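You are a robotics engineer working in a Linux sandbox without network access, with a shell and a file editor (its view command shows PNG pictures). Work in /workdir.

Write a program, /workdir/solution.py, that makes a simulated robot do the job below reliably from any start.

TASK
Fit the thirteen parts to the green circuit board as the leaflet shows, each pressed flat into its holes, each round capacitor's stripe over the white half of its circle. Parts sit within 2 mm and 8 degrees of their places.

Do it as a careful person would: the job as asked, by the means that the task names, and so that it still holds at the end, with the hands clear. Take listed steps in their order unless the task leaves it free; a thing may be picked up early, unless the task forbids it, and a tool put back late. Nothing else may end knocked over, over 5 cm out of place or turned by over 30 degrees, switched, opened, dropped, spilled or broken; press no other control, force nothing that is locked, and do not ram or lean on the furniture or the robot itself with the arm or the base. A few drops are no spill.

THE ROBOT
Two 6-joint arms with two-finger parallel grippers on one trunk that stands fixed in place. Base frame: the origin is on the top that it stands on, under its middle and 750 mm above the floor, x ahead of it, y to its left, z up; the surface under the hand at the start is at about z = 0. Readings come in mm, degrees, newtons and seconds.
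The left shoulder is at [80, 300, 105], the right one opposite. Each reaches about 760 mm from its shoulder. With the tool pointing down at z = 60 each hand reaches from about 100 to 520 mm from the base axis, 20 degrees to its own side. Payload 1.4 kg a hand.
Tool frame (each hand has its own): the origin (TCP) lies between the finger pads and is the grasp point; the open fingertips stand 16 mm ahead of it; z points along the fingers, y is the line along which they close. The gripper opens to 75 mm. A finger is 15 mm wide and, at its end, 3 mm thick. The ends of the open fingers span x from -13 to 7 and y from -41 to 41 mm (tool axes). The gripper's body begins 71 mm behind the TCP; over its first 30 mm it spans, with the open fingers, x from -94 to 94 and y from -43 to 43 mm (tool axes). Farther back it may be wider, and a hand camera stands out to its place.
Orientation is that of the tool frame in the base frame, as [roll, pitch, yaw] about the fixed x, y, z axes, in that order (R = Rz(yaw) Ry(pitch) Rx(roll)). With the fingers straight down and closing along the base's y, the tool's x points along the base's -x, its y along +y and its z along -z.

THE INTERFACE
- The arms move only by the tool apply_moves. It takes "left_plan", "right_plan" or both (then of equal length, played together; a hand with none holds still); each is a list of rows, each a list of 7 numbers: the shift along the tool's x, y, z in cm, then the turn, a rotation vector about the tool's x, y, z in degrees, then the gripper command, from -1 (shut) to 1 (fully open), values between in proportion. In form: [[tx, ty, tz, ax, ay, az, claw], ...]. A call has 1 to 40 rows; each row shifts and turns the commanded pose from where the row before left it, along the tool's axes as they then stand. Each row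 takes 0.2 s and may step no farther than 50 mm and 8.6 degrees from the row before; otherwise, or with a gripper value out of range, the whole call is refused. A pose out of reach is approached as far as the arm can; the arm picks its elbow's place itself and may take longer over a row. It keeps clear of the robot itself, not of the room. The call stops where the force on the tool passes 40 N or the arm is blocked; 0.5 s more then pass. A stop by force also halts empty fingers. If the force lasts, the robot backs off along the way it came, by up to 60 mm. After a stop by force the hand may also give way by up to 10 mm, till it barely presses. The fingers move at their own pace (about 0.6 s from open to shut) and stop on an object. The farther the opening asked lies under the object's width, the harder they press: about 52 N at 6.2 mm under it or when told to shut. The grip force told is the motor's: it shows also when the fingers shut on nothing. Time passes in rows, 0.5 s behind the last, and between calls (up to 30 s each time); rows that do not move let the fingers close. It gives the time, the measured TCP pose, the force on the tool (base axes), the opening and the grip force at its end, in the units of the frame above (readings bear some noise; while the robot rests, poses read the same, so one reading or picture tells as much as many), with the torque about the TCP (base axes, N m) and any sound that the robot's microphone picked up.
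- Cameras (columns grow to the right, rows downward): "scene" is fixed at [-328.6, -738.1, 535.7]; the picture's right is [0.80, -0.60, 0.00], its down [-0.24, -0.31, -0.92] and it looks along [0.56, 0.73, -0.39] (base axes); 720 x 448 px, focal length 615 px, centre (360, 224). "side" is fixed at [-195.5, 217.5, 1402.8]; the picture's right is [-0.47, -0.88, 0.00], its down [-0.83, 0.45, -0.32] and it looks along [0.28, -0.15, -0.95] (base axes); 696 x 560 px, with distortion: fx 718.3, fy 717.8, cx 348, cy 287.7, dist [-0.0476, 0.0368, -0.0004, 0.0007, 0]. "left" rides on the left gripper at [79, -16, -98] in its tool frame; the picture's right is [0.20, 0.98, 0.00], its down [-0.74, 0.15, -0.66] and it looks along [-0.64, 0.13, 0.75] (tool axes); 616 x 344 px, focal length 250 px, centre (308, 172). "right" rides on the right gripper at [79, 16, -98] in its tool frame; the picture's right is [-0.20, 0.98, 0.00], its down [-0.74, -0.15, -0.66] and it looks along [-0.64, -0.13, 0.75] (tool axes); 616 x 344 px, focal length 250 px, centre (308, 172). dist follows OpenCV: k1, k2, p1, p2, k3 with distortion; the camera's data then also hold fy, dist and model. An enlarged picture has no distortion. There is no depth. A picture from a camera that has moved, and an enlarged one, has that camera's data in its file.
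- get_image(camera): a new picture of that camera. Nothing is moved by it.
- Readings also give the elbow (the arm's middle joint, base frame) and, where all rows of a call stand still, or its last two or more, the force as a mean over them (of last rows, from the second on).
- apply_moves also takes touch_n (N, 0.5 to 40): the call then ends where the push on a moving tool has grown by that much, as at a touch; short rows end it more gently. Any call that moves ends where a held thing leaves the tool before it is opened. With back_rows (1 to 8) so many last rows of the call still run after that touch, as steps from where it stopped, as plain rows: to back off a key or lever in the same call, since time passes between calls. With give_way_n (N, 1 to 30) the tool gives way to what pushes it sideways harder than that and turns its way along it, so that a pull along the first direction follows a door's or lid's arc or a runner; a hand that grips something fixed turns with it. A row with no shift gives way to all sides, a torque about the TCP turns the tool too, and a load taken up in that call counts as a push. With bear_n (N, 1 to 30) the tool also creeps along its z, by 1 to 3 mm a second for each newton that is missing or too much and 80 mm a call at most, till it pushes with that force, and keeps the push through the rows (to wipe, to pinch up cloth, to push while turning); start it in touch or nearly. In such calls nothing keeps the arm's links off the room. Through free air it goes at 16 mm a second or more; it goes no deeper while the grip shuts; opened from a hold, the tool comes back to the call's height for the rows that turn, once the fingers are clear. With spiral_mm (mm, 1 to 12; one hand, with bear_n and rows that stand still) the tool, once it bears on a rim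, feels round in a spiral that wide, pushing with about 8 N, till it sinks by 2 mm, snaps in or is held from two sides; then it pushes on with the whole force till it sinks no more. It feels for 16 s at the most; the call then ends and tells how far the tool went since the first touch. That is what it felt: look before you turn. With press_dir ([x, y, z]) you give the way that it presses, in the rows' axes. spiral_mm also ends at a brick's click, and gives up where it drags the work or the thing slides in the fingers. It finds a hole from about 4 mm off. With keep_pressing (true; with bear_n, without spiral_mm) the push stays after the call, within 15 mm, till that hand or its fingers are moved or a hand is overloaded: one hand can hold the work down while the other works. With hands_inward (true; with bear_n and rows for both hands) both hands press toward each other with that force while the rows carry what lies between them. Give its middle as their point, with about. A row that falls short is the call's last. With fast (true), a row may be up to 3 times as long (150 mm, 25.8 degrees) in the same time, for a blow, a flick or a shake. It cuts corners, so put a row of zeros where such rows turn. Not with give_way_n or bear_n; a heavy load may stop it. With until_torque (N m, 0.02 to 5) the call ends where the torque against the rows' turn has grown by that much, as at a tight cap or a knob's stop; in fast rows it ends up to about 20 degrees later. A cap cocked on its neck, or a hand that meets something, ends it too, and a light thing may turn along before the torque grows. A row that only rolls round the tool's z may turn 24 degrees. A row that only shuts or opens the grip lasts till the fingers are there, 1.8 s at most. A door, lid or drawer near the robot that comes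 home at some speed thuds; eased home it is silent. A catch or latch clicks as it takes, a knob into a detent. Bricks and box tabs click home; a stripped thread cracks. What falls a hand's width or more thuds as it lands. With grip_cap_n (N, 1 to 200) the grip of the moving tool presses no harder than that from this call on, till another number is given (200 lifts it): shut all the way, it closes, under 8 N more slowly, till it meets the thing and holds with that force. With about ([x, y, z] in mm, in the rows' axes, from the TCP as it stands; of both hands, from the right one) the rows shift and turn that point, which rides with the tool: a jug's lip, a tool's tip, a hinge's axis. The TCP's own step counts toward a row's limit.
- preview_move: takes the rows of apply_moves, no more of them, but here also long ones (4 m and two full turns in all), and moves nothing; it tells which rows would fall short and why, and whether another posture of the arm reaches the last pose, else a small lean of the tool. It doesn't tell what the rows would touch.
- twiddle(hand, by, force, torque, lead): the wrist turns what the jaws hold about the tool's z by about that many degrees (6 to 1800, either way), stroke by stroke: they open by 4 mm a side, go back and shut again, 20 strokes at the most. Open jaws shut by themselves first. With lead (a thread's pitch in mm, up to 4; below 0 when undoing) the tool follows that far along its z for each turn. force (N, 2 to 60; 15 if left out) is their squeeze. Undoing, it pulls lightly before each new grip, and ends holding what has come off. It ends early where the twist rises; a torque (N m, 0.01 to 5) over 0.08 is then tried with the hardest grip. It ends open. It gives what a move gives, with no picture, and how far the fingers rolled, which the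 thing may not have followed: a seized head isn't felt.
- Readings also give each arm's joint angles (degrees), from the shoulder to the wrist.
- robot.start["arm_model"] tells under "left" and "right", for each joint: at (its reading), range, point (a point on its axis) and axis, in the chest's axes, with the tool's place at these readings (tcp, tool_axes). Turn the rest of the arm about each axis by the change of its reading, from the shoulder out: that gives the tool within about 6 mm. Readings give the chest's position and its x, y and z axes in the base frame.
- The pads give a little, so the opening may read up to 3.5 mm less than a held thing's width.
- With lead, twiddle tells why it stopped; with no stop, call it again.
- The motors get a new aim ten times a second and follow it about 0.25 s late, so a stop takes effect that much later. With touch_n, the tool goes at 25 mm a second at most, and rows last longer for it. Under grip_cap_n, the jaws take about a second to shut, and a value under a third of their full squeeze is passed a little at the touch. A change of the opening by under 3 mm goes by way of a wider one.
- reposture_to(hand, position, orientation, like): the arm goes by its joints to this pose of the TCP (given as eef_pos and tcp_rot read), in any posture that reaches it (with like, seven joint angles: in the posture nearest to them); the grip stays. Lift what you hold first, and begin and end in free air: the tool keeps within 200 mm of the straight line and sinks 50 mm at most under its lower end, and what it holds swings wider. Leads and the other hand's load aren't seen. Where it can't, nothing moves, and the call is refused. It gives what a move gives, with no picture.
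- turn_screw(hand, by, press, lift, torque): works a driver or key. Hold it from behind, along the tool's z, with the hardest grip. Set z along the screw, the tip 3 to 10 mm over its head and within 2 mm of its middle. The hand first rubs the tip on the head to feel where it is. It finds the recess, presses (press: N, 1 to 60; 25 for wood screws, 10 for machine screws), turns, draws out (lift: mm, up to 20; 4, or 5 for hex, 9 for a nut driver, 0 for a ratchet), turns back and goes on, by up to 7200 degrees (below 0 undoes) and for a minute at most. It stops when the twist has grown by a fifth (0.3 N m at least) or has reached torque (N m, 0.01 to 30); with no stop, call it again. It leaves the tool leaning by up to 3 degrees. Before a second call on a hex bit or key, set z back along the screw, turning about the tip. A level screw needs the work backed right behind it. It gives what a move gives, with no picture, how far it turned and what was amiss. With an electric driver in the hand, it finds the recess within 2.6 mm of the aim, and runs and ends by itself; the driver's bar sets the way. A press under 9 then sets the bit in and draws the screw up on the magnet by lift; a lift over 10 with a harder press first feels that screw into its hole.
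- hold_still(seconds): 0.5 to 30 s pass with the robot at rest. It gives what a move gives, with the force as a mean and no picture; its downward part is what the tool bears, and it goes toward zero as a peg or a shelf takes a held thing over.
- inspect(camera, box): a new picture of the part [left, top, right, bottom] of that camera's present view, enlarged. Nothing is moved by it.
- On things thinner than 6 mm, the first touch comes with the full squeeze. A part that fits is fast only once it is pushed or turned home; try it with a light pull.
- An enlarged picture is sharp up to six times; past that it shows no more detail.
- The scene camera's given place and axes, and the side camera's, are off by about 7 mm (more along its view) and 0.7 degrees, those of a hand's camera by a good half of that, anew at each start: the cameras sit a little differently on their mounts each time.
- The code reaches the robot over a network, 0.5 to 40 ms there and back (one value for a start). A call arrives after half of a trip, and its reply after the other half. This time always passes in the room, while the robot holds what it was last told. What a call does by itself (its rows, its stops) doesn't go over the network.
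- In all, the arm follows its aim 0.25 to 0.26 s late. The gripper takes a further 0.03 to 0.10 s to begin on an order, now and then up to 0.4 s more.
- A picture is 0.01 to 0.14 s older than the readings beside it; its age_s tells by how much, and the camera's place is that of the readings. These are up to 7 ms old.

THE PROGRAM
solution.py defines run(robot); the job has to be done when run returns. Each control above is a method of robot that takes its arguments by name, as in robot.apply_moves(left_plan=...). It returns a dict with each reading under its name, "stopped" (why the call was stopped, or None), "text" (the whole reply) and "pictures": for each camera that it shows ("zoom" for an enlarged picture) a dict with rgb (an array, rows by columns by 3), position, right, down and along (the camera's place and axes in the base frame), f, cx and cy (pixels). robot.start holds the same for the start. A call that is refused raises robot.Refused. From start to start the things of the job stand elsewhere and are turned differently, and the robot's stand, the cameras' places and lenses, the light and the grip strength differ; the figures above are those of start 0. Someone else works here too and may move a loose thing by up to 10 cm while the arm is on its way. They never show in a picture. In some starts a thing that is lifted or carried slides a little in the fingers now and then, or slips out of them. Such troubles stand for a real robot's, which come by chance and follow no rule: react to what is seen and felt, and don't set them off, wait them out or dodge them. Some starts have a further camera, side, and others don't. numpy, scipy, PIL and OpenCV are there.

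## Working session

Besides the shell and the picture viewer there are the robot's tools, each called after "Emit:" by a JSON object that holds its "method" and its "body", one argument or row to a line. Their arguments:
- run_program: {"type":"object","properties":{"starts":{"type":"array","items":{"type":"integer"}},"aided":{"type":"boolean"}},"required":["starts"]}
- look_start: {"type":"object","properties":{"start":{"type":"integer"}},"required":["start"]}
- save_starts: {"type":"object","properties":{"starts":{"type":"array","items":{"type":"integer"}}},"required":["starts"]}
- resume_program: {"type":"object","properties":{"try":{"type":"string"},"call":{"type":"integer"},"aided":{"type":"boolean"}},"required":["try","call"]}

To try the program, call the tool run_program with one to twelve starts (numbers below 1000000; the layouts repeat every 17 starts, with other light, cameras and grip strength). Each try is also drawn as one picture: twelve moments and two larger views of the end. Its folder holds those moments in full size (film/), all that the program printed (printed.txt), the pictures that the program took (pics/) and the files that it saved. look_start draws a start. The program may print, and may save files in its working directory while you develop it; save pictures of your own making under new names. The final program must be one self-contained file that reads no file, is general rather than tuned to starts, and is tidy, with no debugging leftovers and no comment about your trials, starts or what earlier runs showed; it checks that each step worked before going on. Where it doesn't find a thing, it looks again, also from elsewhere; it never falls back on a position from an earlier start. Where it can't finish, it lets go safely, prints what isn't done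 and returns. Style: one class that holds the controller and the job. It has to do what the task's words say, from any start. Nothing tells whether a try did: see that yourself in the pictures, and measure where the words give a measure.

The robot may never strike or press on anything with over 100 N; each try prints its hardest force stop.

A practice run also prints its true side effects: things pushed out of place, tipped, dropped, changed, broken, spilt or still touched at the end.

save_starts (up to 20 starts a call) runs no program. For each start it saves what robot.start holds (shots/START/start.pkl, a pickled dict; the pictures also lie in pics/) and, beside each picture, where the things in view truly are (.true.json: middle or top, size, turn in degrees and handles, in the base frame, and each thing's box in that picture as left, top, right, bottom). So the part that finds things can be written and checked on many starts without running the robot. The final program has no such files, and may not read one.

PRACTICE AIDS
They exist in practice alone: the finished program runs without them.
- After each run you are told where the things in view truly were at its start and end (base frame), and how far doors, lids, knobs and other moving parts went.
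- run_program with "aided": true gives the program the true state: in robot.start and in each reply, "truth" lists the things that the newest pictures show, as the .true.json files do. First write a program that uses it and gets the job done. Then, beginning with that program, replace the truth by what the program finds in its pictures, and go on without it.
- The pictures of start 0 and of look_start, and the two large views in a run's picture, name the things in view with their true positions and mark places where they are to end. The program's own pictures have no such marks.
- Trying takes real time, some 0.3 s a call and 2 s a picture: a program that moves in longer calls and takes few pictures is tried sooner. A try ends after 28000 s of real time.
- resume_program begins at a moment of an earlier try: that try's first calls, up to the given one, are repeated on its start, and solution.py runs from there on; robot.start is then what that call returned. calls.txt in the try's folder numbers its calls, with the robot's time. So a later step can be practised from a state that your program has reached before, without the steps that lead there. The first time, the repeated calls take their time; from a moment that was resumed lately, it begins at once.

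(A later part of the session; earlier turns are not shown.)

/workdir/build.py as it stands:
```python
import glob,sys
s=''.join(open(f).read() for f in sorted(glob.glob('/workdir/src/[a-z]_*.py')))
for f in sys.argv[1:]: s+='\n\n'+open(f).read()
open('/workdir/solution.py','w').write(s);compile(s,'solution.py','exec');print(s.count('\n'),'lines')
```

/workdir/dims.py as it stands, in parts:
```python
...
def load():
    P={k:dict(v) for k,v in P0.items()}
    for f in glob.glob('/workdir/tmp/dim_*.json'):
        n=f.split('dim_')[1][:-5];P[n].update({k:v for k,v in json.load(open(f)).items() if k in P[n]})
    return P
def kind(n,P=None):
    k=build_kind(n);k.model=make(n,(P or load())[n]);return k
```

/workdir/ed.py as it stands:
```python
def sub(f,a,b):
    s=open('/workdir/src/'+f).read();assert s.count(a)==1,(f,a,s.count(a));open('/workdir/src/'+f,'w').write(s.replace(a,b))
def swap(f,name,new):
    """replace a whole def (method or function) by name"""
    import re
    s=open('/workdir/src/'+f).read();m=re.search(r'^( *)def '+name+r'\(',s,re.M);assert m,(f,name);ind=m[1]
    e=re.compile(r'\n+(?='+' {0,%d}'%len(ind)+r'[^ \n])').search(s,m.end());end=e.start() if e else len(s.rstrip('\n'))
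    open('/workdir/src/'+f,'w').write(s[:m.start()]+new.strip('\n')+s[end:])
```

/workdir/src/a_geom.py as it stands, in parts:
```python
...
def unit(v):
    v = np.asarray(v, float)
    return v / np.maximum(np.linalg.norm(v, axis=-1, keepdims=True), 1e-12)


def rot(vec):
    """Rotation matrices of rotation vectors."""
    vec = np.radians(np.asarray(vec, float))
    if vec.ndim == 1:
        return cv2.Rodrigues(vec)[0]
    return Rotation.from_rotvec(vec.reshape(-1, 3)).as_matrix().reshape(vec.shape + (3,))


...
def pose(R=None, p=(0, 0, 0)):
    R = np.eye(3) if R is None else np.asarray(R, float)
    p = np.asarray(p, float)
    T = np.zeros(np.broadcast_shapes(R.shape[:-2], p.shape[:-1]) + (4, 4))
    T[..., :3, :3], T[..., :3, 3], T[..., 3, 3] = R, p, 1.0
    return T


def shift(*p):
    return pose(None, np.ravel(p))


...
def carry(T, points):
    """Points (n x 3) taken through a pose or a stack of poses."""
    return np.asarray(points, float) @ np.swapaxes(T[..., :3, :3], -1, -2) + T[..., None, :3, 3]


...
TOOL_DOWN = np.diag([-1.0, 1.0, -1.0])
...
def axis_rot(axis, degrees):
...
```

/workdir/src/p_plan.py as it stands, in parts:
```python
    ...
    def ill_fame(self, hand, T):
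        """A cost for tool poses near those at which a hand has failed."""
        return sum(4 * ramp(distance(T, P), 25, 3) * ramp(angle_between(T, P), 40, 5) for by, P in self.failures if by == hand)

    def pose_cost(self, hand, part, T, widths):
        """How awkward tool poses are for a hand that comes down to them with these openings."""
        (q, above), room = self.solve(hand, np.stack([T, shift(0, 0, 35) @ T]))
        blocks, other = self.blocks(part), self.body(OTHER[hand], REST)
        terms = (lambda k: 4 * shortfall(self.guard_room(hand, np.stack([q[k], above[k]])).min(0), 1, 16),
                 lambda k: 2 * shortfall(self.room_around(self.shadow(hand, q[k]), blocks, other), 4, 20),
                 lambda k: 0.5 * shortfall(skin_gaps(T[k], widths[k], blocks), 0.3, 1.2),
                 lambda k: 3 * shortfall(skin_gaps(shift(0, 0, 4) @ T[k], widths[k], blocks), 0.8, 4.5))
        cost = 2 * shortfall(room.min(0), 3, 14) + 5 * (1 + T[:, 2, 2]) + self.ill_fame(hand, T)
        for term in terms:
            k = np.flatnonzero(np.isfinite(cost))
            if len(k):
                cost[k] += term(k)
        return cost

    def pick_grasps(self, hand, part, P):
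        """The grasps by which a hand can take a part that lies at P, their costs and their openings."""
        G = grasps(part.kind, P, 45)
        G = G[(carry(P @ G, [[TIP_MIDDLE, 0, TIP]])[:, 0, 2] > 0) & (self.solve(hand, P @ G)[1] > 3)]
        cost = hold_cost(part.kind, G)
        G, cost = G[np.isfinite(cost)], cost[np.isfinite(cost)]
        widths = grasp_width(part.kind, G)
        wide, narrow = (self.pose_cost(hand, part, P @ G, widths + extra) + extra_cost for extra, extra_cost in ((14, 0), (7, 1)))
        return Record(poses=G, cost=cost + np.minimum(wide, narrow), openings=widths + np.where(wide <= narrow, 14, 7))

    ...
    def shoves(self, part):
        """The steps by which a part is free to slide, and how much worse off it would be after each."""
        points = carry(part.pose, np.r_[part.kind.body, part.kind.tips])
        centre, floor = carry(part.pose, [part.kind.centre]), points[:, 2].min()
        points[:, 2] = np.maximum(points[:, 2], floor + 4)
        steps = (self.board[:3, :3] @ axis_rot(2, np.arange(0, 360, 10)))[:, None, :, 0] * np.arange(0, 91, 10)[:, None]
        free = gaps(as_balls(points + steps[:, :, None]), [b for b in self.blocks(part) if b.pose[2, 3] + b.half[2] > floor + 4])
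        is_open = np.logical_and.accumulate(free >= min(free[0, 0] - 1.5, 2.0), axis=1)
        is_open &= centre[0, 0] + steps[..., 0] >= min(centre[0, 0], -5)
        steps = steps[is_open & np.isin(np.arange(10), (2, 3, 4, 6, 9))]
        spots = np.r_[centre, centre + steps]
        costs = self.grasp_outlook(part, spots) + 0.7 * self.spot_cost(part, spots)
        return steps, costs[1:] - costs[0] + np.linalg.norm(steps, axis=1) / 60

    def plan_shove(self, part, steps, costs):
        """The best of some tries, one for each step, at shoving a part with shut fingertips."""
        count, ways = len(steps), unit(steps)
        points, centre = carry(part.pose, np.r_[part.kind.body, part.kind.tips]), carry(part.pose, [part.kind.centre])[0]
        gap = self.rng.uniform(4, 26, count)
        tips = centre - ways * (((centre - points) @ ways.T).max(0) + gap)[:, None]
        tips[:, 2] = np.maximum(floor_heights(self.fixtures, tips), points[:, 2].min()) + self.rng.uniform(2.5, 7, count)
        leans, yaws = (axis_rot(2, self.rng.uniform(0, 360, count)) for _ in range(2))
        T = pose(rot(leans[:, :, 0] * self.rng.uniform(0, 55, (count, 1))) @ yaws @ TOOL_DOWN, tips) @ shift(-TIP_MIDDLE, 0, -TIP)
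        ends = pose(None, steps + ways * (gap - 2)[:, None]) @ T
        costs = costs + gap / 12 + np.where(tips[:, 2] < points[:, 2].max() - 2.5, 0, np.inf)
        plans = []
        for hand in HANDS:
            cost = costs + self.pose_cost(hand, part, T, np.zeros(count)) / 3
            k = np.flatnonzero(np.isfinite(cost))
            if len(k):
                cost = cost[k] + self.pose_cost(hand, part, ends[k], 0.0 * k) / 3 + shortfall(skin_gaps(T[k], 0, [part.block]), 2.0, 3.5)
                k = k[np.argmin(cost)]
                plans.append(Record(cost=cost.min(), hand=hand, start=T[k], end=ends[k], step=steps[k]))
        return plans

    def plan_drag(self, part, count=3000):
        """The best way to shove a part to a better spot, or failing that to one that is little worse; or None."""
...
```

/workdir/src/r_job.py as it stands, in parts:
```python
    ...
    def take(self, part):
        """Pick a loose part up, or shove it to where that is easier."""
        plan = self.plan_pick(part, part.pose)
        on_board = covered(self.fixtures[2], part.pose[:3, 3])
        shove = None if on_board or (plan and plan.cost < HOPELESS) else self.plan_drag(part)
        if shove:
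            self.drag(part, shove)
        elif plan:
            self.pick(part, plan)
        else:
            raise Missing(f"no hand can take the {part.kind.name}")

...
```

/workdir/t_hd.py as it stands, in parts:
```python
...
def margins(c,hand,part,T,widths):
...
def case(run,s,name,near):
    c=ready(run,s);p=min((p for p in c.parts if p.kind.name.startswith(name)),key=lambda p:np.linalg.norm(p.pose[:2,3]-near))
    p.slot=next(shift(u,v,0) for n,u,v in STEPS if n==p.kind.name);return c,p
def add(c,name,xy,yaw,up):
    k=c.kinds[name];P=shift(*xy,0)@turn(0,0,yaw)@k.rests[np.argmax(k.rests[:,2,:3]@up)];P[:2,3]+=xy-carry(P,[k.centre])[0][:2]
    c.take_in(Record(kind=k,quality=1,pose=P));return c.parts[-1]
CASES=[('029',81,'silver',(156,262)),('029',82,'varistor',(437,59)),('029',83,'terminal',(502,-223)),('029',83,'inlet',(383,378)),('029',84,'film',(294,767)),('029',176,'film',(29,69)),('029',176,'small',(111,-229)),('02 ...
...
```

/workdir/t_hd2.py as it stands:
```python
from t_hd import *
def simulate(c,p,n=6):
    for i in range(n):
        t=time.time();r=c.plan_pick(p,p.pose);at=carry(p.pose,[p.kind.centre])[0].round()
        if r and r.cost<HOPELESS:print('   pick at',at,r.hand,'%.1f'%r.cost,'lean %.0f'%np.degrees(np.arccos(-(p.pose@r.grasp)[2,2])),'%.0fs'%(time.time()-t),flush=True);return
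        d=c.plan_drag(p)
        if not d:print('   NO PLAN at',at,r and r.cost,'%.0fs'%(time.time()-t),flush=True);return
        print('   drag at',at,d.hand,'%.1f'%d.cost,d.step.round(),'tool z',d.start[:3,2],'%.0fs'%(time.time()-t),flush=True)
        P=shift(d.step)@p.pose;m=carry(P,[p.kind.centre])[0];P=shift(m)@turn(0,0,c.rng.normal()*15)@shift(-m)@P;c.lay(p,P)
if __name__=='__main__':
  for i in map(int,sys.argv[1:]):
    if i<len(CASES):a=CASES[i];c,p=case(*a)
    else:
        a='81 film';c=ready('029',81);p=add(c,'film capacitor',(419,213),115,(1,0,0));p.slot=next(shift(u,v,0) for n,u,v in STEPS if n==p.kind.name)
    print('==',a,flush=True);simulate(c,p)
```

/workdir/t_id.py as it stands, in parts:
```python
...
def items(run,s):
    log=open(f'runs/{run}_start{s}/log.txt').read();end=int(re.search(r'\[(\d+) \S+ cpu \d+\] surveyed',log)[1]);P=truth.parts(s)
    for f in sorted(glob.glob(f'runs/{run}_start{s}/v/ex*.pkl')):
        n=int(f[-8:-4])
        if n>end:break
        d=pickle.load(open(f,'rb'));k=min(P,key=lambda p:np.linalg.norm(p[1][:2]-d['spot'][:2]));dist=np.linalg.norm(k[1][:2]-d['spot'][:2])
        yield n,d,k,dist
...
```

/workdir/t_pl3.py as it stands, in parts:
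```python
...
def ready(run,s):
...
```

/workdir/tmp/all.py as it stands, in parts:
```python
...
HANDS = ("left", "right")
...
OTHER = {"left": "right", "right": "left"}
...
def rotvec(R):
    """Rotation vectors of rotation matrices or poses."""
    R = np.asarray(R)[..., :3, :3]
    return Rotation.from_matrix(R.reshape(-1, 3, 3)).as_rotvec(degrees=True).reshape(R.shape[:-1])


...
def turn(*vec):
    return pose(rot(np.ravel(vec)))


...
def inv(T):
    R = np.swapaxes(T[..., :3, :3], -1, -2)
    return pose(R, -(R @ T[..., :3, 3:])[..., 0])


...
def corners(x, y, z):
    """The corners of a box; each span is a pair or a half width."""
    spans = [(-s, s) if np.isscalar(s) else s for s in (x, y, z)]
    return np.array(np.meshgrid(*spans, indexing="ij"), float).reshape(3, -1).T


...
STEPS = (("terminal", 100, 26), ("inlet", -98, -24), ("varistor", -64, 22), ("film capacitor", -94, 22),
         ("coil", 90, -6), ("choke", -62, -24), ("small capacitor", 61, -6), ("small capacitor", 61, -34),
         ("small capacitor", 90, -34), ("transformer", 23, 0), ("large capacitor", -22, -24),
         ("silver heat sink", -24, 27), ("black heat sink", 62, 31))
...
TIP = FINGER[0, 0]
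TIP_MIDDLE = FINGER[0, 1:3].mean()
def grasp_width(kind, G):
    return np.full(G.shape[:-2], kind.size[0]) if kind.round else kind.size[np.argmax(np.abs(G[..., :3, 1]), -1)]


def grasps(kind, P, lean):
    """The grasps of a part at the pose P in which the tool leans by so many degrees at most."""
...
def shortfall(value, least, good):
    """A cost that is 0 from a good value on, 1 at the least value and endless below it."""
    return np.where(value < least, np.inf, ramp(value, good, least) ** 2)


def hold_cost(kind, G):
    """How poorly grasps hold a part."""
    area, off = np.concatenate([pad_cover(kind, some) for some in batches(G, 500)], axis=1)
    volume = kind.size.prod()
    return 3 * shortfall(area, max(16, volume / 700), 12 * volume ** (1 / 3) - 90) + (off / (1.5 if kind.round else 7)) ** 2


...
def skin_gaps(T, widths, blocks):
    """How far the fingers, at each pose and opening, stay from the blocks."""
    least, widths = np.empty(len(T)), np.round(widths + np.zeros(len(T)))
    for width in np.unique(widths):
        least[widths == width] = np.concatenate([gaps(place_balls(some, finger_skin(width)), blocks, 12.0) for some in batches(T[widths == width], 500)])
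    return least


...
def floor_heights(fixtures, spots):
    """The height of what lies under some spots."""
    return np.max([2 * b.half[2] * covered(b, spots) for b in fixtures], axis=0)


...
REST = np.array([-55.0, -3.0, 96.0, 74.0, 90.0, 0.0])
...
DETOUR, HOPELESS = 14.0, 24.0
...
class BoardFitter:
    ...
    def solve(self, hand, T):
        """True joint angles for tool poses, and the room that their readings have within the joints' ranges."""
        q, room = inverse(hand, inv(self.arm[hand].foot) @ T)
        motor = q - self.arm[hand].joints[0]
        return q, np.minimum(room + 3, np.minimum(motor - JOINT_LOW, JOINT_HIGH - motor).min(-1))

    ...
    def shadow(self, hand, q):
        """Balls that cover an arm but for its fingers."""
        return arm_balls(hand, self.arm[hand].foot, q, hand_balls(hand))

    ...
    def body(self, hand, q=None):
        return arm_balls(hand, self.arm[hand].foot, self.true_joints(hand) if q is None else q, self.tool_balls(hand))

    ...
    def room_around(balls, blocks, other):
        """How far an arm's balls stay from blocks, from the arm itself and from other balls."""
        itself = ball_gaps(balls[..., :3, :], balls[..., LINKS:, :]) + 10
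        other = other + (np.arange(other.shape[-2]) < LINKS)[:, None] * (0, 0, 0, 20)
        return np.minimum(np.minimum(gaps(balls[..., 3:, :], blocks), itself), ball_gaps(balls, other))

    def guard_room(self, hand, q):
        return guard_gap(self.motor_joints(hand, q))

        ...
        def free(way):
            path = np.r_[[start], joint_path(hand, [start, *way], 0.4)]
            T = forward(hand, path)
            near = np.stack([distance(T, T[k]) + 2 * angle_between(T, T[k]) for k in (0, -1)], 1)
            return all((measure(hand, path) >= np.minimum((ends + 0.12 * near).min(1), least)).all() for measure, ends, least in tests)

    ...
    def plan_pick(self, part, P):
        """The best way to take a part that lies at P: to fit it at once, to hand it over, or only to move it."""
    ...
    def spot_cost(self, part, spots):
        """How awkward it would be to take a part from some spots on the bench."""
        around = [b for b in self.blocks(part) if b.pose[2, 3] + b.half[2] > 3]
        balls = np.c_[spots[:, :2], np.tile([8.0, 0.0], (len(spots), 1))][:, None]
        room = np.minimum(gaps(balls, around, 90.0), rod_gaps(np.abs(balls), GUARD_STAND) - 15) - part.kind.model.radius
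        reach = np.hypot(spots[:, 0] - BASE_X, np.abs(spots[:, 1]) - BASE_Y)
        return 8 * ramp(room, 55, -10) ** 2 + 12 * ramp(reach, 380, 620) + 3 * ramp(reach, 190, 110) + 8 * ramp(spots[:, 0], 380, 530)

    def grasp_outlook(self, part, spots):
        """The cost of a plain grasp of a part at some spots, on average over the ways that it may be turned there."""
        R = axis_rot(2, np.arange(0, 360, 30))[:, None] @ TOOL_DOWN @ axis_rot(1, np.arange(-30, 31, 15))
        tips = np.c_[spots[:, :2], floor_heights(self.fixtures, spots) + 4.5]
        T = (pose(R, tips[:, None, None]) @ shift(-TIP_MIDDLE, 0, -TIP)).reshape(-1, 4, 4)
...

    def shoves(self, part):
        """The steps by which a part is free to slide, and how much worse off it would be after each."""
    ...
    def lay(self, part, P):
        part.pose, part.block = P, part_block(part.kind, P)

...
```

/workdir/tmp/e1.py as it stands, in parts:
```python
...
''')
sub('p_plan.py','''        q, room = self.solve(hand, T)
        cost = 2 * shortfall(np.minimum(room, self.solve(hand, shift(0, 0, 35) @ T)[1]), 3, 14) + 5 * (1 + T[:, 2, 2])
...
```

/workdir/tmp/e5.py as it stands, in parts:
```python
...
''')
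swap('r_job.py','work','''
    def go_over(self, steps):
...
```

View /workdir/runs/029_start81/film/00_0s.png

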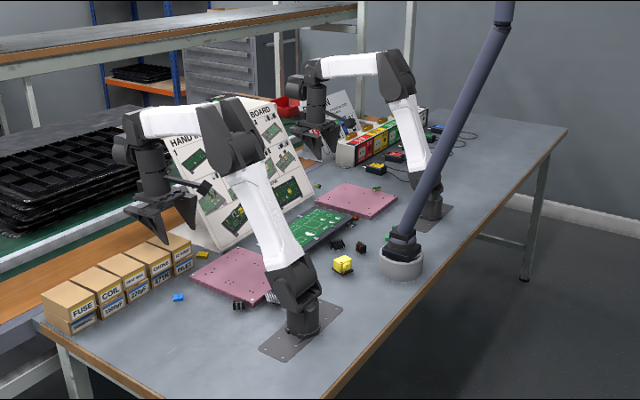

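```bash
cd /workdir; ls shots/13 shots/13/pics; python3 - <<'E'
import json,glob
for f in glob.glob('/workdir/shots/13/pics/*scene*.true.json'):
    d=json.load(open(f))
    for t in (d if isinstance(d,list) else d.get('things',d)):print({k:v for k,v in t.items() if k!='box'} if isinstance(t,dict) else t)
E
```

```text
shots/13:
pics
start.pkl

shots/13/pics:
000_left.json
000_left.png
000_left.true.json
000_right.json
000_right.png
000_right.true.json
000_scene.json
000_scene.png
000_scene.true.json
000_side.json
000_side.png
000_side.true.json
{'name': 'black mains inlet', 'centre': [204.0, 323.0, 8.0], 'size': [16.0, 24.0, 20.0], 'yaw': 130.0, 'tilt': 19, 'foot_top_z': [-4.0, 19.0]}
{'name': 'yellow film capacitor', 'centre': [419.0, 213.0, 5.0], 'size': [10.0, 26.0, 24.0], 'yaw': 115.0, 'tilt': 90, 'foot_top_z': [0.0, 10.0]}
{'name': 'blue varistor', 'centre': [336.0, 370.0, 4.0], 'size': [8.0, 18.0, 24.0], 'yaw': -133.0, 'tilt': 90, 'foot_top_z': [0.0, 8.0]}
{'name': 'mains choke', 'centre': [114.0, -16.0, 14.0], 'size': [24.0, 18.0, 28.0], 'yaw': 156.0, 'tilt': 0, 'foot_top_z': [0.0, 28.0]}
{'name': 'large black capacitor', 'centre': [151.0, 204.0, 12.0], 'size': [25.0, 25.0, 37.0], 'yaw': -91.0, 'tilt': 90, 'foot_top_z': [-5.0, 30.0]}
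{'name': 'silver heat sink', 'centre': [159.0, 266.0, 10.0], 'size': [36.0, 14.0, 37.0], 'yaw': 52.0, 'tilt': 89, 'foot_top_z': [-4.0, 24.0]}
{'name': 'yellow transformer', 'centre': [105.0, 83.0, 17.0], 'size': [36.0, 38.0, 34.0], 'yaw': -108.0, 'tilt': 0, 'foot_top_z': [0.0, 35.0]}
{'name': 'black heat sink', 'centre': [177.0, -4.0, 7.0], 'size': [36.0, 14.0, 37.0], 'yaw': 49.0, 'tilt': 90, 'foot_top_z': [0.0, 14.0]}
{'name': 'green terminal block', 'centre': [92.0, -110.0, 6.0], 'size': [12.0, 16.0, 20.0], 'yaw': -157.0, 'tilt': 90, 'foot_top_z': [0.0, 12.0]}
{'name': 'copper rod coil', 'centre': [221.0, -159.0, 7.0], 'size': [13.0, 13.0, 26.0], 'yaw': 106.0, 'tilt': 90, 'foot_top_z': [-1.0, 14.0]}
{'name': 'small green capacitor', 'centre': [430.0, -292.0, 6.0], 'size': [13.0, 13.0, 30.0], 'yaw': -104.0, 'tilt': 90, 'foot_top_z': [0.0, 13.0]}
{'name': 'small green capacitor', 'centre': [98.0, -170.0, 6.0], 'size': [13.0, 13.0, 30.0], 'yaw': 116.0, 'tilt': 90, 'foot_top_z': [0.0, 13.0]}
{'name': 'small green capacitor', 'centre': [251.0, -347.0, 20.0], 'size': [13.0, 13.0, 30.0], 'yaw': -29.0, 'tilt': 90, 'foot_top_z': [13.0, 28.0]}
{'name': 'small spares box', 'centre': [448.0, 285.0, 51.0], 'size': [58.0, 86.0, 34.0], 'yaw': -90.0, 'tilt': 0, 'foot_top_z': [34.0, 68.0]}
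{'name': 'small spares box', 'centre': [445.0, 349.0, 51.0], 'size': [58.0, 86.0, 34.0], 'yaw': -91.0, 'tilt': 0, 'foot_top_z': [34.0, 68.0]}
{'name': 'small spares box', 'centre': [445.0, 285.0, 17.0], 'size': [58.0, 86.0, 34.0], 'yaw': -92.0, 'tilt': 0, 'foot_top_z': [0.0, 34.0]}
```

```bash
cd /workdir; export OMP_NUM_THREADS=1; cat > t_c9.py <<'E'
from t_hd import *
c=ready('029',81);p=add(c,'film capacitor',(415,211),115,(1,0,0));p.slot=next(shift(u,v,0) for n,u,v in STEPS if n==p.kind.name)
steps,costs=c.shoves(p)
for s,k in zip(steps,costs):
    if k<3:print(s.round(),k.round(1),end='; ')
print()
def trial(part,steps):
    self=c
    count, ways = len(steps), unit(steps)
    points, centre = carry(part.pose, np.r_[part.kind.body, part.kind.tips]), carry(part.pose, [part.kind.centre])[0]
    gap = self.rng.uniform(4, 26, count)
    tips = centre - ways * (((centre - points) @ ways.T).max(0) + gap)[:, None]
    tips[:, 2] = np.maximum(floor_heights(self.fixtures, tips), points[:, 2].min()) + self.rng.uniform(2.5, 7, count)
    leans, yaws = (axis_rot(2, self.rng.uniform(0, 360, count)) for _ in range(2))
    T = pose(rot(leans[:, :, 0] * self.rng.uniform(0, 55, (count, 1))) @ yaws @ TOOL_DOWN, tips) @ shift(-TIP_MIDDLE, 0, -TIP)
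    return T,gap
k=np.flatnonzero(costs<-3);k=c.rng.choice(k,200000);T,gap=trial(p,steps[k])
own=skin_gaps(T,0,[p.block])-2;ok=own>0;T,gap,k,own=T[ok],gap[ok],k[ok],own[ok]
M=margins(c,'left',p,T,np.zeros(len(T)));m=np.nan_to_num(M,nan=-99).min(1)
for b in np.argsort(-m)[:12]:print(M[b].round(1),'own %.1f'%own[b],steps[k[b]].round(),'gap %.0f'%gap[b],'tip',carry(T[b],[[0,0,16]])[0].round(),'z',T[b,:3,2],'x',T[b,:3,0])
E
python3 t_c9.py; grep -n "FINGER =" -A6 src/*.py; grep -n "JOINT_LOW" src/a_geom.py
```

```text
[ 17. -10.   0.] 2.5; [19. -7.  0.] 2.2; [20. -3.  0.] 1.8; [30. -5.  0.] 2.9; [20. -0.  0.] 1.3; [30. -0.  0.] 2.2; [20.  3.  0.] 0.9; [30.  5.  0.] 1.5; [39.  7.  0.] 2.4; [19.  7.  0.] 0.6; [28. 10.  0.] 1.8; [17. 10.  0.] 0.8; [26. 15.  0.] 2.2; [15. 13.  0.] 1.1; [13. 15.  0.] 1.3; [10. 17.  0.] 1.5; [ 7. 19.  0.] 1.6; [-7. 19.  0.] 1.1; [-10.  17.   0.] 0.7; [-13.  15.   0.] 0.4; [-15.  13.   0.] -2.4; [-17.  10.   0.] -2.9; [-26.  15.   0.] -2.2; [-19.   7.   0.] -3.0; [-28.  10.   0.] -4.5; [-20.   3.   0.] -2.9; [-30.   5.   0.] -2.1; [-20.   0.   0.] -5.4; [-30.   0.   0.] -2.2; [-20.  -3.   0.] -2.4; [-30.  -5.   0.] -2.3; [-19.  -7.   0.] 0.5; [-28. -10.   0.] -1.8; [-17. -10.   0.] 1.0; [-26. -15.   0.] -1.0; 
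[ 38.7   2.1   4.2   3.4 186.2] own 0.1 [-19.   7.   0.] gap 9 tip [439. 203.   7.] z [ 0.64  0.01 -0.77] x [-0.69 -0.43 -0.58]
[ 42.2   0.8   1.6   1.4 194.6] own 0.7 [-28.  10.   0.] gap 8 tip [439. 203.   5.] z [ 0.58  0.03 -0.81] x [-0.65 -0.59 -0.48]
[ 45.9   0.7   2.2   3.6 203.4] own 2.3 [-28.  10.   0.] gap 8 tip [438. 203.   7.] z [ 0.53  0.03 -0.85] x [-0.64 -0.65 -0.41]
[ 40.    0.7   1.9   2.1 191.5] own 2.2 [-20.   0.   0.] gap 18 tip [449. 212.   7.] z [ 0.64  0.13 -0.76] x [-0.56 -0.6  -0.58]
[ 39.7   1.2   2.2   0.2 188.3] own 2.6 [-28.  10.   0.] gap 10 tip [440. 203.   7.] z [ 0.61  0.01 -0.79] x [-0.62 -0.62 -0.49]
[ 19.4   0.    0.3   0.6 132.7] own 1.9 [-20.   0.   0.] gap 15 tip [446. 210.   7.] z [ 0.74 -0.29 -0.6 ] x [ 0.13  0.94 -0.3 ]
[ 39.3  -0.    0.8   0.6 190.7] own 1.2 [-20.   0.   0.] gap 19 tip [450. 212.   6.] z [ 0.66  0.14 -0.74] x [-0.58 -0.52 -0.63]
[ 42.5  -0.    1.2  -0.  196.8] own 2.9 [-19.   7.   0.] gap 13 tip [443. 202.   4.] z [ 0.58  0.   -0.81] x [-0.67 -0.57 -0.48]
[ 42.3   0.4  -0.1   2.4 196. ] own 2.8 [-28.  10.   0.] gap 11 tip [441. 202.   6.] z [ 0.6   0.04 -0.8 ] x [-0.66 -0.54 -0.52]
[ 41.2   0.4  -0.1   1.3 192.2] own 2.2 [-19.   7.   0.] gap 10 tip [440. 203.   6.] z [ 0.6   0.06 -0.8 ] x [-0.6  -0.63 -0.49]
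[ 31.7  -0.2   0.2   2.1 167.6] own 1.4 [-19.   7.   0.] gap 9 tip [439. 203.   6.] z [ 0.72  0.13 -0.68] x [-0.48 -0.61 -0.62]
[ 30.4  -0.2   0.1   0.9 163.9] own 1.6 [-28.  10.   0.] gap 9 tip [439. 203.   6.] z [ 0.72  0.14 -0.68] x [-0.43 -0.68 -0.6 ]
src/c_parts.py:127:FINGER = np.array([(16.0, -4.6, 7.0, 0.0, 1.8), (0.2, -19.0, 7.3, 0.05, 4.4), (-13.0, -29.4, 7.4, 0.7, 6.6),
src/c_parts.py-128-                   (-31.0, -47.8, 7.6, 1.8, 14.0), (-44.0, -69.0, 7.8, 2.6, 20.0), (-53.0, -94.0, 8.0, 3.2, 24.0),
src/c_parts.py-129-                   (-70.0, -94.0, 8.0, 4.0, 24.0)])
src/c_parts.py-130-OPEN = 75.0
src/c_parts.py-131-
src/c_parts.py-132-
src/c_parts.py-133-def finger_points(width, side, cuts):
--
src/g_space.py:118:GUARD_FINGER = ((8, 40, 11, -1), (-9, 38, 7, 4), (-31, 43, -21, 7), (-2, 43, -27, 10), (-60, 48, -56, 14), (-84, 53, -60, 10),
src/g_space.py-119-                (2, 58, -57, 4), (-29, 45, -62, 18))
src/g_space.py-120-GUARD_HAND = np.r_[GUARD_FINGER, np.multiply(GUARD_FINGER, (1, -1, 1, 1)),
src/g_space.py-121-                   [(86, -20, -111, 13), (30, -3, -113, 9), (-74, 0, -92, 28), (-45, 0, -125, 29), (-41, 0, -185, 31)]]
src/g_space.py-122-GUARD_STAND = ((82, 215, 45, 82, 385, 45, 22), (38, 214, 45, 38, 386, 45, 22), (60, 204, 45, 60, 396, 45, 22),
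src/g_space.py-123-               (60, 300, 65, 60, 300, 92, 49), (15, 10, 33, -48, 30, 38, 40), (-1, 0, 80, -41, 0, 85, 36), (-9, 0, 118, -94, 0, 352, 23))
src/g_space.py-124-
104:JOINT_LOW = np.array([-148.0, -88.0, 2.0, -88.0, 2.0, -118.0])
163:    room = np.minimum(q - JOINT_LOW, JOINT_HIGH - q).min(-1)
```

```bash
cd /workdir; export OMP_NUM_THREADS=1; cat ed.py; python3 - <<'E'
from ed import *
swap('p_plan.py','pose_cost','''    def pose_cost(self, hand, part, T, widths, slack=0.0):
        """How awkward tool poses are for a hand that comes down to them with these openings, were all gaps wider by a slack."""
        (q, above), room = self.solve(hand, np.stack([T, shift(0, 0, 35) @ T]))
        blocks, other = self.blocks(part), self.body(OTHER[hand], REST)
        terms = (lambda k: 4 * shortfall(slack + self.guard_room(hand, np.stack([q[k], above[k]])).min(0), 1, 16),
                 lambda k: 2 * shortfall(slack + self.room_around(self.shadow(hand, q[k]), blocks, other), 4, 20),
                 lambda k: 0.5 * shortfall(slack + skin_gaps(T[k], widths[k], blocks), 0.3, 1.2),
                 lambda k: 3 * shortfall(slack + skin_gaps(shift(0, 0, 4) @ T[k], widths[k], blocks), 0.8, 4.5))
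        cost = 2 * shortfall(room.min(0), 3, 14) + 5 * (1 + T[:, 2, 2]) + self.ill_fame(hand, T)
        for term in terms:
            k = np.flatnonzero(np.isfinite(cost))
            if len(k):
                cost[k] += term(k)
        return cost
''')
sub('p_plan.py','''centre, floor = carry(part.pose, [part.kind.centre]), points[:, 2].min()''','''centre, floor = carry(part.pose, [part.kind.centre]), max(points[:, 2].min(), 0)''')
sub('p_plan.py','''        is_open &= centre[0, 0] + steps[..., 0] >= min(centre[0, 0], -5)
''','''        is_open &= (steps[..., 0] >= min(0, -5 - centre[0, 0])) & (steps[..., 0] <= max(0, 390 - centre[0, 0]))
''')
swap('p_plan.py','plan_shove','''    def shove_poses(self, part, steps, styles):
        """Where shut fingertips begin and end shoves in some styles: a gap to the part, a height, a lean (x and y) and a yaw."""
        points, centre = carry(part.pose, np.r_[part.kind.body, part.kind.tips]), carry(part.pose, [part.kind.centre])[0]
        ways, (gap, height, *_, yaw) = unit(steps), styles.T
        tips = centre - ways * (((centre - points) @ ways.T).max(0) + gap)[:, None]
        tips[:, 2] = np.maximum(floor_heights(self.fixtures, tips), points[:, 2].min()) + height
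        T = pose(rot(np.c_[styles[:, 2:4], 0 * yaw]) @ axis_rot(2, yaw) @ TOOL_DOWN, tips) @ shift(-TIP_MIDDLE, 0, -TIP)
        return T, pose(None, steps + ways * (gap - 2)[:, None]) @ T, tips[:, 2] < points[:, 2].max() - 2.5

    def plan_shove(self, hand, part, steps, costs, count=1500):
        """The best way for a hand to shove a part by one of some steps, or None. Tries that nearly fit are varied until they do."""
        low, high = np.array([(4, 2.5, -45, -45, -360), (26, 7, 45, 45, 360)])
        picks, styles = self.rng.integers(len(steps), size=count), self.rng.uniform(low, high, (count, 5))
        for slack in (14, 9, 5, 2, 0, 0):
            starts, ends, low_enough = self.shove_poses(part, steps[picks], styles)
            cost = np.where(low_enough, costs[picks] + styles[:, 0] / 12, np.inf)
            cost += shortfall(slack + skin_gaps(starts, 0, [part.block]), 2.0, 3.5)
            for T in (starts, ends):
                k = np.flatnonzero(np.isfinite(cost))
                if len(k):
                    cost[k] += self.pose_cost(hand, part, T[k], 0.0 * k, slack) / 3
            if not np.isfinite(cost).any():
                return None
            k, odds = np.argmin(cost), np.exp((cost.min() - cost) / 3)
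            plan = Record(cost=cost[k], hand=hand, start=starts[k], end=ends[k], step=steps[picks[k]])
            kept = self.rng.choice(count, count, p=odds / odds.sum())
            jitter = self.rng.normal(size=(count, 5)) * (2, 1, 4, 4, 6) * self.rng.uniform(0, 1 + slack / 8, (count, 1))
            picks, styles = picks[kept], np.clip(styles[kept] + jitter, low, high)
        return plan
''')
swap('p_plan.py','plan_drag','''    def plan_drag(self, part):
        """The best way to shove a part to a better spot, or failing that to one that is little worse; or None."""
        steps, costs = self.shoves(part)
        plans = []
        for most in (-5, -2, -2, 0, 2, 5):
            chosen = costs < most
            if chosen.any() and min((plan.cost for plan in plans), default=np.inf) > 2 * most + 4:
                plans += filter(None, [self.plan_shove(hand, part, steps[chosen], costs[chosen]) for hand in HANDS])
        return min(plans, key=lambda plan: plan.cost, default=None)
''')
E
sed -i "s/add(c,'film capacitor',(419,213)/add(c,'film capacitor',(415,211)/" t_hd2.py
python3 build.py x_dev.py; (timeout 550 python3 t_hd2.py 9 0 1 2 3 > tmp/h1.txt 2>&1 &) ; timeout 550 python3 t_hd2.py 4 5 6 7 8 > tmp/h2.txt 2>&1; sleep 25; cat tmp/h1.txt tmp/h2.txt
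```

```text
def sub(f,a,b):
    s=open('/workdir/src/'+f).read();assert s.count(a)==1,(f,a,s.count(a));open('/workdir/src/'+f,'w').write(s.replace(a,b))
def swap(f,name,new):
    """replace a whole def (method or function) by name"""
    import re
    s=open('/workdir/src/'+f).read();m=re.search(r'^( *)def '+name+r'\(',s,re.M);assert m,(f,name);ind=m[1]
    e=re.compile(r'\n+(?='+' {0,%d}'%len(ind)+r'[^ \n])').search(s,m.end());end=e.start() if e else len(s.rstrip('\n'))
    open('/workdir/src/'+f,'w').write(s[:m.start()]+new.strip('\n')+s[end:])
3036 lines
== 81 film
   drag at [415. 211.   5.] left -2.9 [-20.   0.   0.] tool z [ 0.61 -0.33 -0.72] 2s
   drag at [395. 211.   5.] left 4.8 [-7. 19.  0.] tool z [ 0.15  0.33 -0.93] 3s
   drag at [388. 230.   5.] left -4.8 [ -0. -20.   0.] tool z [ 0.27  0.05 -0.96] 4s
   pick at [388. 210.   5.] left 8.7 lean 20 1s
== ('029', 81, 'silver', (156, 262))
   drag at [156. 262.   9.] right -13.2 [23. 19.  0.] tool z [ 0.03  0.42 -0.91] 4s
   drag at [179. 281.   9.] left 0.0 [-16.  89.   0.] tool z [-0.14  0.15 -0.98] 3s
   drag at [164. 370.   9.] left -4.3 [30. 52.  0.] tool z [-0.37 -0.11 -0.92] 2s
   pick at [194. 422.   9.] left 8.1 lean 28 1s
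== ('029', 82, 'varistor', (437, 59))
   drag at [437.  59.   4.] right -8.9 [-38. -14.   0.] tool z [ 0.44  0.1  -0.89] 2s
   pick at [399.  45.   4.] right 7.7 lean 10 1s
== ('029', 83, 'terminal', (502, -223))
   drag at [ 502. -223.    4.] right -18.6 [-90.  -1.   0.] tool z [ 0.1   0.27 -0.96] 2s
   pick at [ 412. -224.    4.] right 7.2 lean 30 0s
== ('029', 83, 'inlet', (383, 378))
   drag at [383. 378.   7.] left -11.1 [-21.  56.   0.] tool z [ 0.45  0.29 -0.85] 1s
   pick at [362. 434.   7.] left 4.7 lean 30 1s
== ('029', 84, 'film', (294, 767))
   drag at [294. 767.  11.] left -14.5 [-15.  26.   0.] tool z [ 0.26  0.16 -0.95] 2s
   drag at [279. 793.  11.] left 1.0 [-30.  -0.   0.] tool z [ 0.22  0.26 -0.94] 2s
   drag at [249. 793.  11.] left 1.3 [20.  0.  0.] tool z [ 0.19  0.14 -0.97] 2s
   drag at [269. 793.  11.] left 1.2 [-20.   3.   0.] tool z [ 0.28  0.35 -0.89] 2s
   drag at [250. 796.  11.] left 0.8 [20. -3.  0.] tool z [ 0.1   0.39 -0.91] 2s
   drag at [269. 793.  11.] left 0.9 [-20.  -0.   0.] tool z [-0.05  0.44 -0.9 ] 2s
== ('029', 176, 'film', (29, 69))
   drag at [29. 69.  5.] right -15.8 [-30.  52.   0.] tool z [-0.57 -0.04 -0.82] 3s
   pick at [ -1. 121.   5.] left 9.4 lean 20 1s
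== ('029', 176, 'small', (111, -229))
   drag at [ 111. -229.    7.] right -17.7 [-16.  89.   0.] tool z [-0.19 -0.32 -0.93] 3s
   pick at [  95. -140.    7.] right 3.7 lean 20 3s
== ('029', 177, 'varistor', (37, 163))
   drag at [ 37. 163.   4.] left -10.2 [ 52. -30.   0.] tool z [-0.37  0.09 -0.92] 3s
   pick at [ 89. 133.   4.] right 2.9 lean 1 1s
== ('029', 177, 'terminal', (7, -160))
   pick at [   4. -163.    5.] left 8.6 lean 20 1s
```

```bash
cd /workdir; export OMP_NUM_THREADS=1; python3 - <<'E'
from ed import *
sub('p_plan.py','''        is_open = np.logical_and.accumulate(free >= min(free[0, 0] - 1.5, 2.0), axis=1)
''','''        is_open = np.logical_and.accumulate((free >= np.clip(free[0, 0] - 1.5, -2.5, 2.0)) | (np.arange(10) == 0), axis=1)
''')
sub('r_job.py','''        if shove:
''','''        if shove and (not plan or plan.cost > HOPELESS + 3 * (shove.cost + 1)):
''')
s=open('t_hd2.py').read()
s=s.replace("print('   drag at',at,","print('   drag at',at,'(pick %s)'%(r and round(r.cost,1)),")
s=s.replace("        if not d:","        if r and (not d or r.cost<=HOPELESS+3*(d.cost+1)):print('   pick anyway',at,r.cost);return\n        if not d:")
s=s.replace("c.lay(p,P)","P=flat(c,p,P);c.lay(p,P)")
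s=s.replace("def simulate","""def flat(c,p,P):
    k=p.kind;m=carry(P,[k.centre])[0]
    if floor_heights(c.fixtures,m)>0:return P
    r=k.rests[np.argmax(k.rests[:,2,:3]@P[2,:3])];Y=turn(0,0,rotvec(P@inv(r))[2])@r;Y[:2,3]+=m[:2]-carry(Y,[k.centre])[0][:2];return Y
def simulate""")
open('t_hd2.py','w').write(s)
E
python3 build.py x_dev.py; (timeout 550 python3 t_hd2.py 0 0 > tmp/h1.txt 2>&1 &) ; timeout 550 python3 t_hd2.py 4 4 > tmp/h2.txt 2>&1; sleep 15; cat tmp/h1.txt tmp/h2.txt; python3 - <<'E'
import json,glob
for f in glob.glob('/workdir/shots/16/pics/*side*.true.json')+glob.glob('/workdir/shots/16/pics/*scene*.true.json'):
    d=json.load(open(f))
    for t in d:
        if 'film' in t['name'] or 'plate' in t['name'] or 'board' in t['name']:print({k:v for k,v in t.items() if k!='box'})
E
```

```text
3036 lines
== ('029', 81, 'silver', (156, 262))
   drag at [156. 262.   9.] (pick None) left -2.6 [-20.  -3.   0.] tool z [-0.24 -0.09 -0.97] 4s
   pick at [137. 258.   7.] right 17.7 lean 40 0s
== ('029', 81, 'silver', (156, 262))
   drag at [156. 262.   9.] (pick None) left -2.6 [-20.  -3.   0.] tool z [-0.24 -0.09 -0.97] 4s
   pick at [137. 258.   7.] right 17.7 lean 40 0s
== ('029', 84, 'film', (294, 767))
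   drag at [294. 767.  11.] (pick None) left -14.5 [-15.  26.   0.] tool z [ 0.26  0.16 -0.95] 2s
   drag at [279. 793.   5.] (pick None) left 0.6 [-30.  -0.   0.] tool z [ 0.24  0.15 -0.96] 2s
   drag at [249. 793.   5.] (pick None) left 1.4 [20.  0.  0.] tool z [ 0.25  0.33 -0.91] 2s
   drag at [269. 793.   5.] (pick None) left 1.2 [-20.  -4.   0.] tool z [ 0.06  0.41 -0.91] 2s
   drag at [250. 789.   5.] (pick None) left 0.9 [20.  4.  0.] tool z [ 0.16  0.29 -0.94] 2s
   drag at [269. 793.   5.] (pick None) left 0.8 [-20.  -0.   0.] tool z [-0.06  0.46 -0.89] 2s
== ('029', 84, 'film', (294, 767))
   drag at [294. 767.  11.] (pick None) left -14.5 [-15.  26.   0.] tool z [ 0.26  0.16 -0.95] 2s
   drag at [279. 793.   5.] (pick None) left 0.6 [-30.  -0.   0.] tool z [ 0.24  0.15 -0.96] 2s
   drag at [249. 793.   5.] (pick None) left 1.4 [20.  0.  0.] tool z [ 0.25  0.33 -0.91] 2s
   drag at [269. 793.   5.] (pick None) left 1.2 [-20.  -4.   0.] tool z [ 0.06  0.41 -0.91] 2s
   drag at [250. 789.   5.] (pick None) left 0.9 [20.  4.  0.] tool z [ 0.16  0.29 -0.94] 2s
   drag at [269. 793.   5.] (pick None) left 0.8 [-20.  -0.   0.] tool z [-0.06  0.46 -0.89] 2sTraceback (most recent call last):
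  File "<stdin>", line 5, in <module>
TypeError: string indices must be integers, not 'str'
```

```bash
cd /workdir; export OMP_NUM_THREADS=1; cat > t_c4.py <<'E'
from t_hd2 import *
c,p=case(*CASES[4])
print('board',c.board[:3,3],rotvec(c.board))
for b in c.fixtures[:3]+c.oddments:
    k=carry(b.pose,corners(*b.half));print(k.min(0).round(),k.max(0).round())
for q in c.parts:print(q.kind.name,carry(q.pose,[q.kind.centre])[0].round())
print(p.pose)
for hand in ['left']:
    G=grasps(p.kind,p.pose,65);G=G[(carry(p.pose@G,[[TIP_MIDDLE,0,TIP]])[:,0,2]>0)];G=G[np.isfinite(hold_cost(p.kind,G))]
    M=margins(c,hand,p,p.pose@G,grasp_width(p.kind,G)+7);ok=M>0
    b=np.nanargmax(np.nan_to_num(M,nan=-99).min(1));T=p.pose@G[b]
    print('  ',hand,len(G),'pass',ok.sum(0),'all',ok.all(1).sum(),'best',M[b].round(1),'tool z',T[:3,2],'tool x',T[:3,0])
c.lay(p,flat(c,p,shift(-15,26,0)@p.pose));print(p.pose)
steps,costs=c.shoves(p)
for s,k in zip(steps,costs):
    if k<1.5:print(s.round(),k.round(1),end='; ')
print()
for hand in ['left']:
    G=grasps(p.kind,p.pose,65);G=G[(carry(p.pose@G,[[TIP_MIDDLE,0,TIP]])[:,0,2]>0)];G=G[np.isfinite(hold_cost(p.kind,G))]
    M=margins(c,hand,p,p.pose@G,grasp_width(p.kind,G)+7);ok=M>0
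    b=np.nanargmax(np.nan_to_num(M,nan=-99).min(1));T=p.pose@G[b]
    print('  ',hand,len(G),'pass',ok.sum(0),'all',ok.all(1).sum(),'best',M[b].round(1),'tool z',T[:3,2],'tool x',T[:3,0])
xs=np.arange(130,400,30);ys=np.arange(770,860,15)
for y in ys:
    S=np.c_[xs,0*xs+y,0*xs+5.];print(y,c.grasp_outlook(p,S).round(1),c.spot_cost(p,S).round(1))
E
python3 t_c4.py; grep -n film runs/029_start84/printed.txt | head
```

```text
board [275.37 429.58  22.  ] [  0.     0.   -89.91]
[181. 591.   0.] [369. 758.  14.]
[182. 101.   0.] [370. 268.  14.]
[212. 306.   0.] [339. 553.  22.]
[ 422. -105.    0.] [514. -31.  30.]
[ 338. -123.    0.] [ 373. -106.   30.]
[298. -76.   0.] [384. -31.  30.]
[233. -57.   0.] [268. -37.  30.]
[ 184. -100.    0.] [240. -42.  30.]
[ -52. 1020.    0.] [ -32. 1034.   30.]
transformer [146. 466.  20.]
silver heat sink [162. 542.   6.]
inlet [100. 680.   9.]
choke [ 35. 740.  15.]
varistor [203. 783.   3.]
large capacitor [258. 839.  20.]
film capacitor [294. 767.  11.]
black heat sink [291.  54.   6.]
coil [408. 162.   6.]
terminal [366. 299.   7.]
small capacitor [215. 206.  19.]
small capacitor [ 43. 154.   5.]
small capacitor [419.  44.   5.]
[[ -0.08   0.86  -0.51 299.34]
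 [  0.65   0.43   0.63 760.67]
 [  0.76  -0.28  -0.59  17.03]
 [  0.     0.     0.     1.  ]]
   left 1917 pass [89 18 41  0 89] all 0 best [  1.3  -6.9  -5.6  -7.6 247.1] tool z [-0.49  0.5  -0.71] tool x [ 0.17 -0.75 -0.64]
[[  0.     0.82  -0.58 284.94]
 [ -0.     0.58   0.82 784.84]
 [  1.     0.     0.     5.  ]
 [  0.     0.     0.     1.  ]]
[19. -7.  0.] 1.5; [-19.   7.   0.] 1.1; [-20.   3.   0.] 0.6; [-30.   5.   0.] 0.8; [-39.   7.   0.] 1.2; [-20.  -0.   0.] 0.1; [-30.  -0.   0.] 0.1; [-40.  -0.   0.] 1.2; [-20.  -4.   0.] 0.3; [-30.  -5.   0.] 0.5; [-39.  -7.   0.] 0.9; [-19.  -7.   0.] 0.6; [-28. -10.   0.] 1.2; [-17. -10.   0.] 1.1; 
   left 1424 pass [362 109 199 153 362] all 63 best [ 20.8   3.8   7.3   3.4 266.2] tool z [-0.37  0.53 -0.77] tool x [ 0.44 -0.63 -0.64]
770 [ 0.2  0.2 13.6 13.6 13.4 13.6 13.6 13.7 16. ] [ 5.5  9.5 13.4 13.7 13.2 13.8 14.5 15.3 16.1]
785 [ 0.4  0.3  8.5 10.9  3.2  3.2  5.8  6.  16. ] [ 5.9  8.7 14.1 14.5 10.9 11.5 12.2 12.9 13.8]
800 [ 2.9  0.9  8.8 10.9  3.2  3.8  8.3  8.6 16. ] [ 6.4  9.2 14.7 14.4 11.6 11.3 10.7 11.4 14.4]
815 [ 3.2  3.3  5.9  5.8 10.9 13.6 10.9 13.6 16. ] [ 7.   9.2 12.3 12.3 15.2 14.2 11.1 10.8 15.1]
830 [ 3.3  3.4  5.8  8.4 13.6 16.  13.6 16.  16. ] [ 7.7  8.9 10.6 12.7 17.2 16.8 12.3 11.5 15.7]
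845 [ 6.1  8.3  8.6 11.2 16.  16.  16.  16.  16. ] [ 8.5  8.9  9.8 13.6 17.9 17.8 13.  12.1 16. ]
```

```bash
cd /workdir; export OMP_NUM_THREADS=1; python3 - <<'E'
from ed import *
swap('p_plan.py','pick_grasps','''    def pick_grasps(self, hand, part, P, lean=45):
        """The grasps by which a hand can take a part that lies at P, their costs and their openings."""
        G = grasps(part.kind, P, lean)
        G = G[(carry(P @ G, [[TIP_MIDDLE, 0, TIP]])[:, 0, 2] > 0) & (self.solve(hand, P @ G)[1] > 3)]
        cost = hold_cost(part.kind, G)
        G, cost = G[np.isfinite(cost)], cost[np.isfinite(cost)]
        widths = grasp_width(part.kind, G)
        wide, narrow = (self.pose_cost(hand, part, P @ G, widths + extra) + extra_cost for extra, extra_cost in ((14, 0), (7, 1)))
        if lean < 60 and not np.isfinite(np.r_[wide, narrow]).any():
            return self.pick_grasps(hand, part, P, 62)
        return Record(poses=G, cost=cost + np.minimum(wide, narrow), openings=widths + np.where(wide <= narrow, 14, 7))
''')
E
python3 build.py x_dev.py; cat > opt.json <<'E'
{"troubles":10,"step_limit":900,"limit":1800,
"200":{"only":["film capacitor","large capacitor","silver heat sink"]},
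"201":{"only":["varistor"]},
"202":{"only":["terminal","inlet"]},
"203":{"only":["varistor","film capacitor"]},
"210":{"only":["film capacitor","small capacitor"]},
"211":{"only":["terminal","varistor"]}}
E
timeout 500 python3 t_hd2.py 4 9 0; grep -n "STEPS =" -A5 src/*.py
```

```text
3038 lines
== ('029', 84, 'film', (294, 767))
   drag at [294. 767.  11.] (pick None) left -14.5 [-15.  26.   0.] tool z [ 0.26  0.16 -0.95] 2s
   drag at [279. 793.   5.] (pick None) left 0.6 [-30.  -0.   0.] tool z [ 0.24  0.15 -0.96] 2s
   drag at [249. 793.   5.] (pick None) left 1.4 [20.  0.  0.] tool z [ 0.25  0.33 -0.91] 2s
   drag at [269. 793.   5.] (pick None) left 1.2 [-20.  -4.   0.] tool z [ 0.06  0.41 -0.91] 2s
   drag at [250. 789.   5.] (pick None) left 0.9 [20.  4.  0.] tool z [ 0.16  0.29 -0.94] 2s
   drag at [269. 793.   5.] (pick None) left 0.8 [-20.  -0.   0.] tool z [-0.06  0.46 -0.89] 2s
== 81 film
   drag at [415. 211.   5.] (pick None) left -2.9 [-20.   0.   0.] tool z [ 0.61 -0.33 -0.72] 2s
   drag at [395. 211.   5.] (pick None) left 4.8 [-7. 19.  0.] tool z [ 0.15  0.33 -0.93] 3s
   drag at [388. 230.   5.] (pick None) left -4.8 [ -0. -20.   0.] tool z [ 0.27  0.05 -0.96] 4s
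   pick at [388. 210.   5.] left 8.7 lean 20 1s
== ('029', 81, 'silver', (156, 262))
   drag at [156. 262.   9.] (pick None) left -2.6 [-20.  -3.   0.] tool z [-0.24 -0.09 -0.97] 4s
   pick at [137. 258.   7.] right 17.7 lean 40 0s
src/f_board.py:6:STEPS = (("terminal", 100, 26), ("inlet", -98, -24), ("varistor", -64, 22), ("film capacitor", -94, 22),
src/f_board.py-7-         ("coil", 90, -6), ("choke", -62, -24), ("small capacitor", 61, -6), ("small capacitor", 61, -34),
src/f_board.py-8-         ("small capacitor", 90, -34), ("transformer", 23, 0), ("large capacitor", -22, -24),
src/f_board.py-9-         ("silver heat sink", -24, 27), ("black heat sink", 62, 31))
src/f_board.py-10-BOARD_HALF, BOARD_HEIGHT = (108.0, 48.0), 22.0
src/f_board.py-11-CIRCLES = {"coil": 7.2, "small capacitor": 7.0, "large capacitor": 13.1}
```

```bash
cd /workdir; export OMP_NUM_THREADS=1; cat > t_c4.py <<'E'
from t_hd2 import *
c,p=case(*CASES[4])
P0=flat(c,p,shift(-15,26,0)@p.pose);m=carry(P0,[p.kind.centre])[0]
for rem in (0,1):
  if rem:c.parts=[q for q in c.parts if q.kind.name!='varistor']
  for a in range(0,180,15):
    c.lay(p,shift(m)@turn(0,0,a)@shift(-m)@P0);r=c.plan_pick(p,p.pose);print(a,r and round(r.cost,1),end='; ')
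  print()
c,p=case(*CASES[4]);c.parts=[q for q in c.parts if q.kind.name!='varistor'];simulate(c,p)
E
python3 t_c4.py
```

```text
0 17.0; 15 None; 30 None; 45 None; 60 14.5; 75 15.4; 90 15.4; 105 15.4; 120 15.2; 135 15.4; 150 15.4; 165 15.4; 
0 17.0; 15 None; 30 None; 45 None; 60 14.5; 75 15.4; 90 15.4; 105 15.4; 120 15.2; 135 15.4; 150 15.4; 165 15.4; 
   drag at [294. 767.  11.] (pick None) left -14.6 [-31.  26.   0.] tool z [ 0.23  0.3  -0.93] 2s
   drag at [264. 792.   5.] (pick None) left -1.8 [-59.  10.   0.] tool z [ 0.17  0.29 -0.94] 2s
   drag at [205. 803.   5.] (pick None) left -1.4 [-78. -45.   0.] tool z [-0.17  0.32 -0.93] 3s
   pick at [127. 757.   5.] left 14.4 lean 10 0s
```

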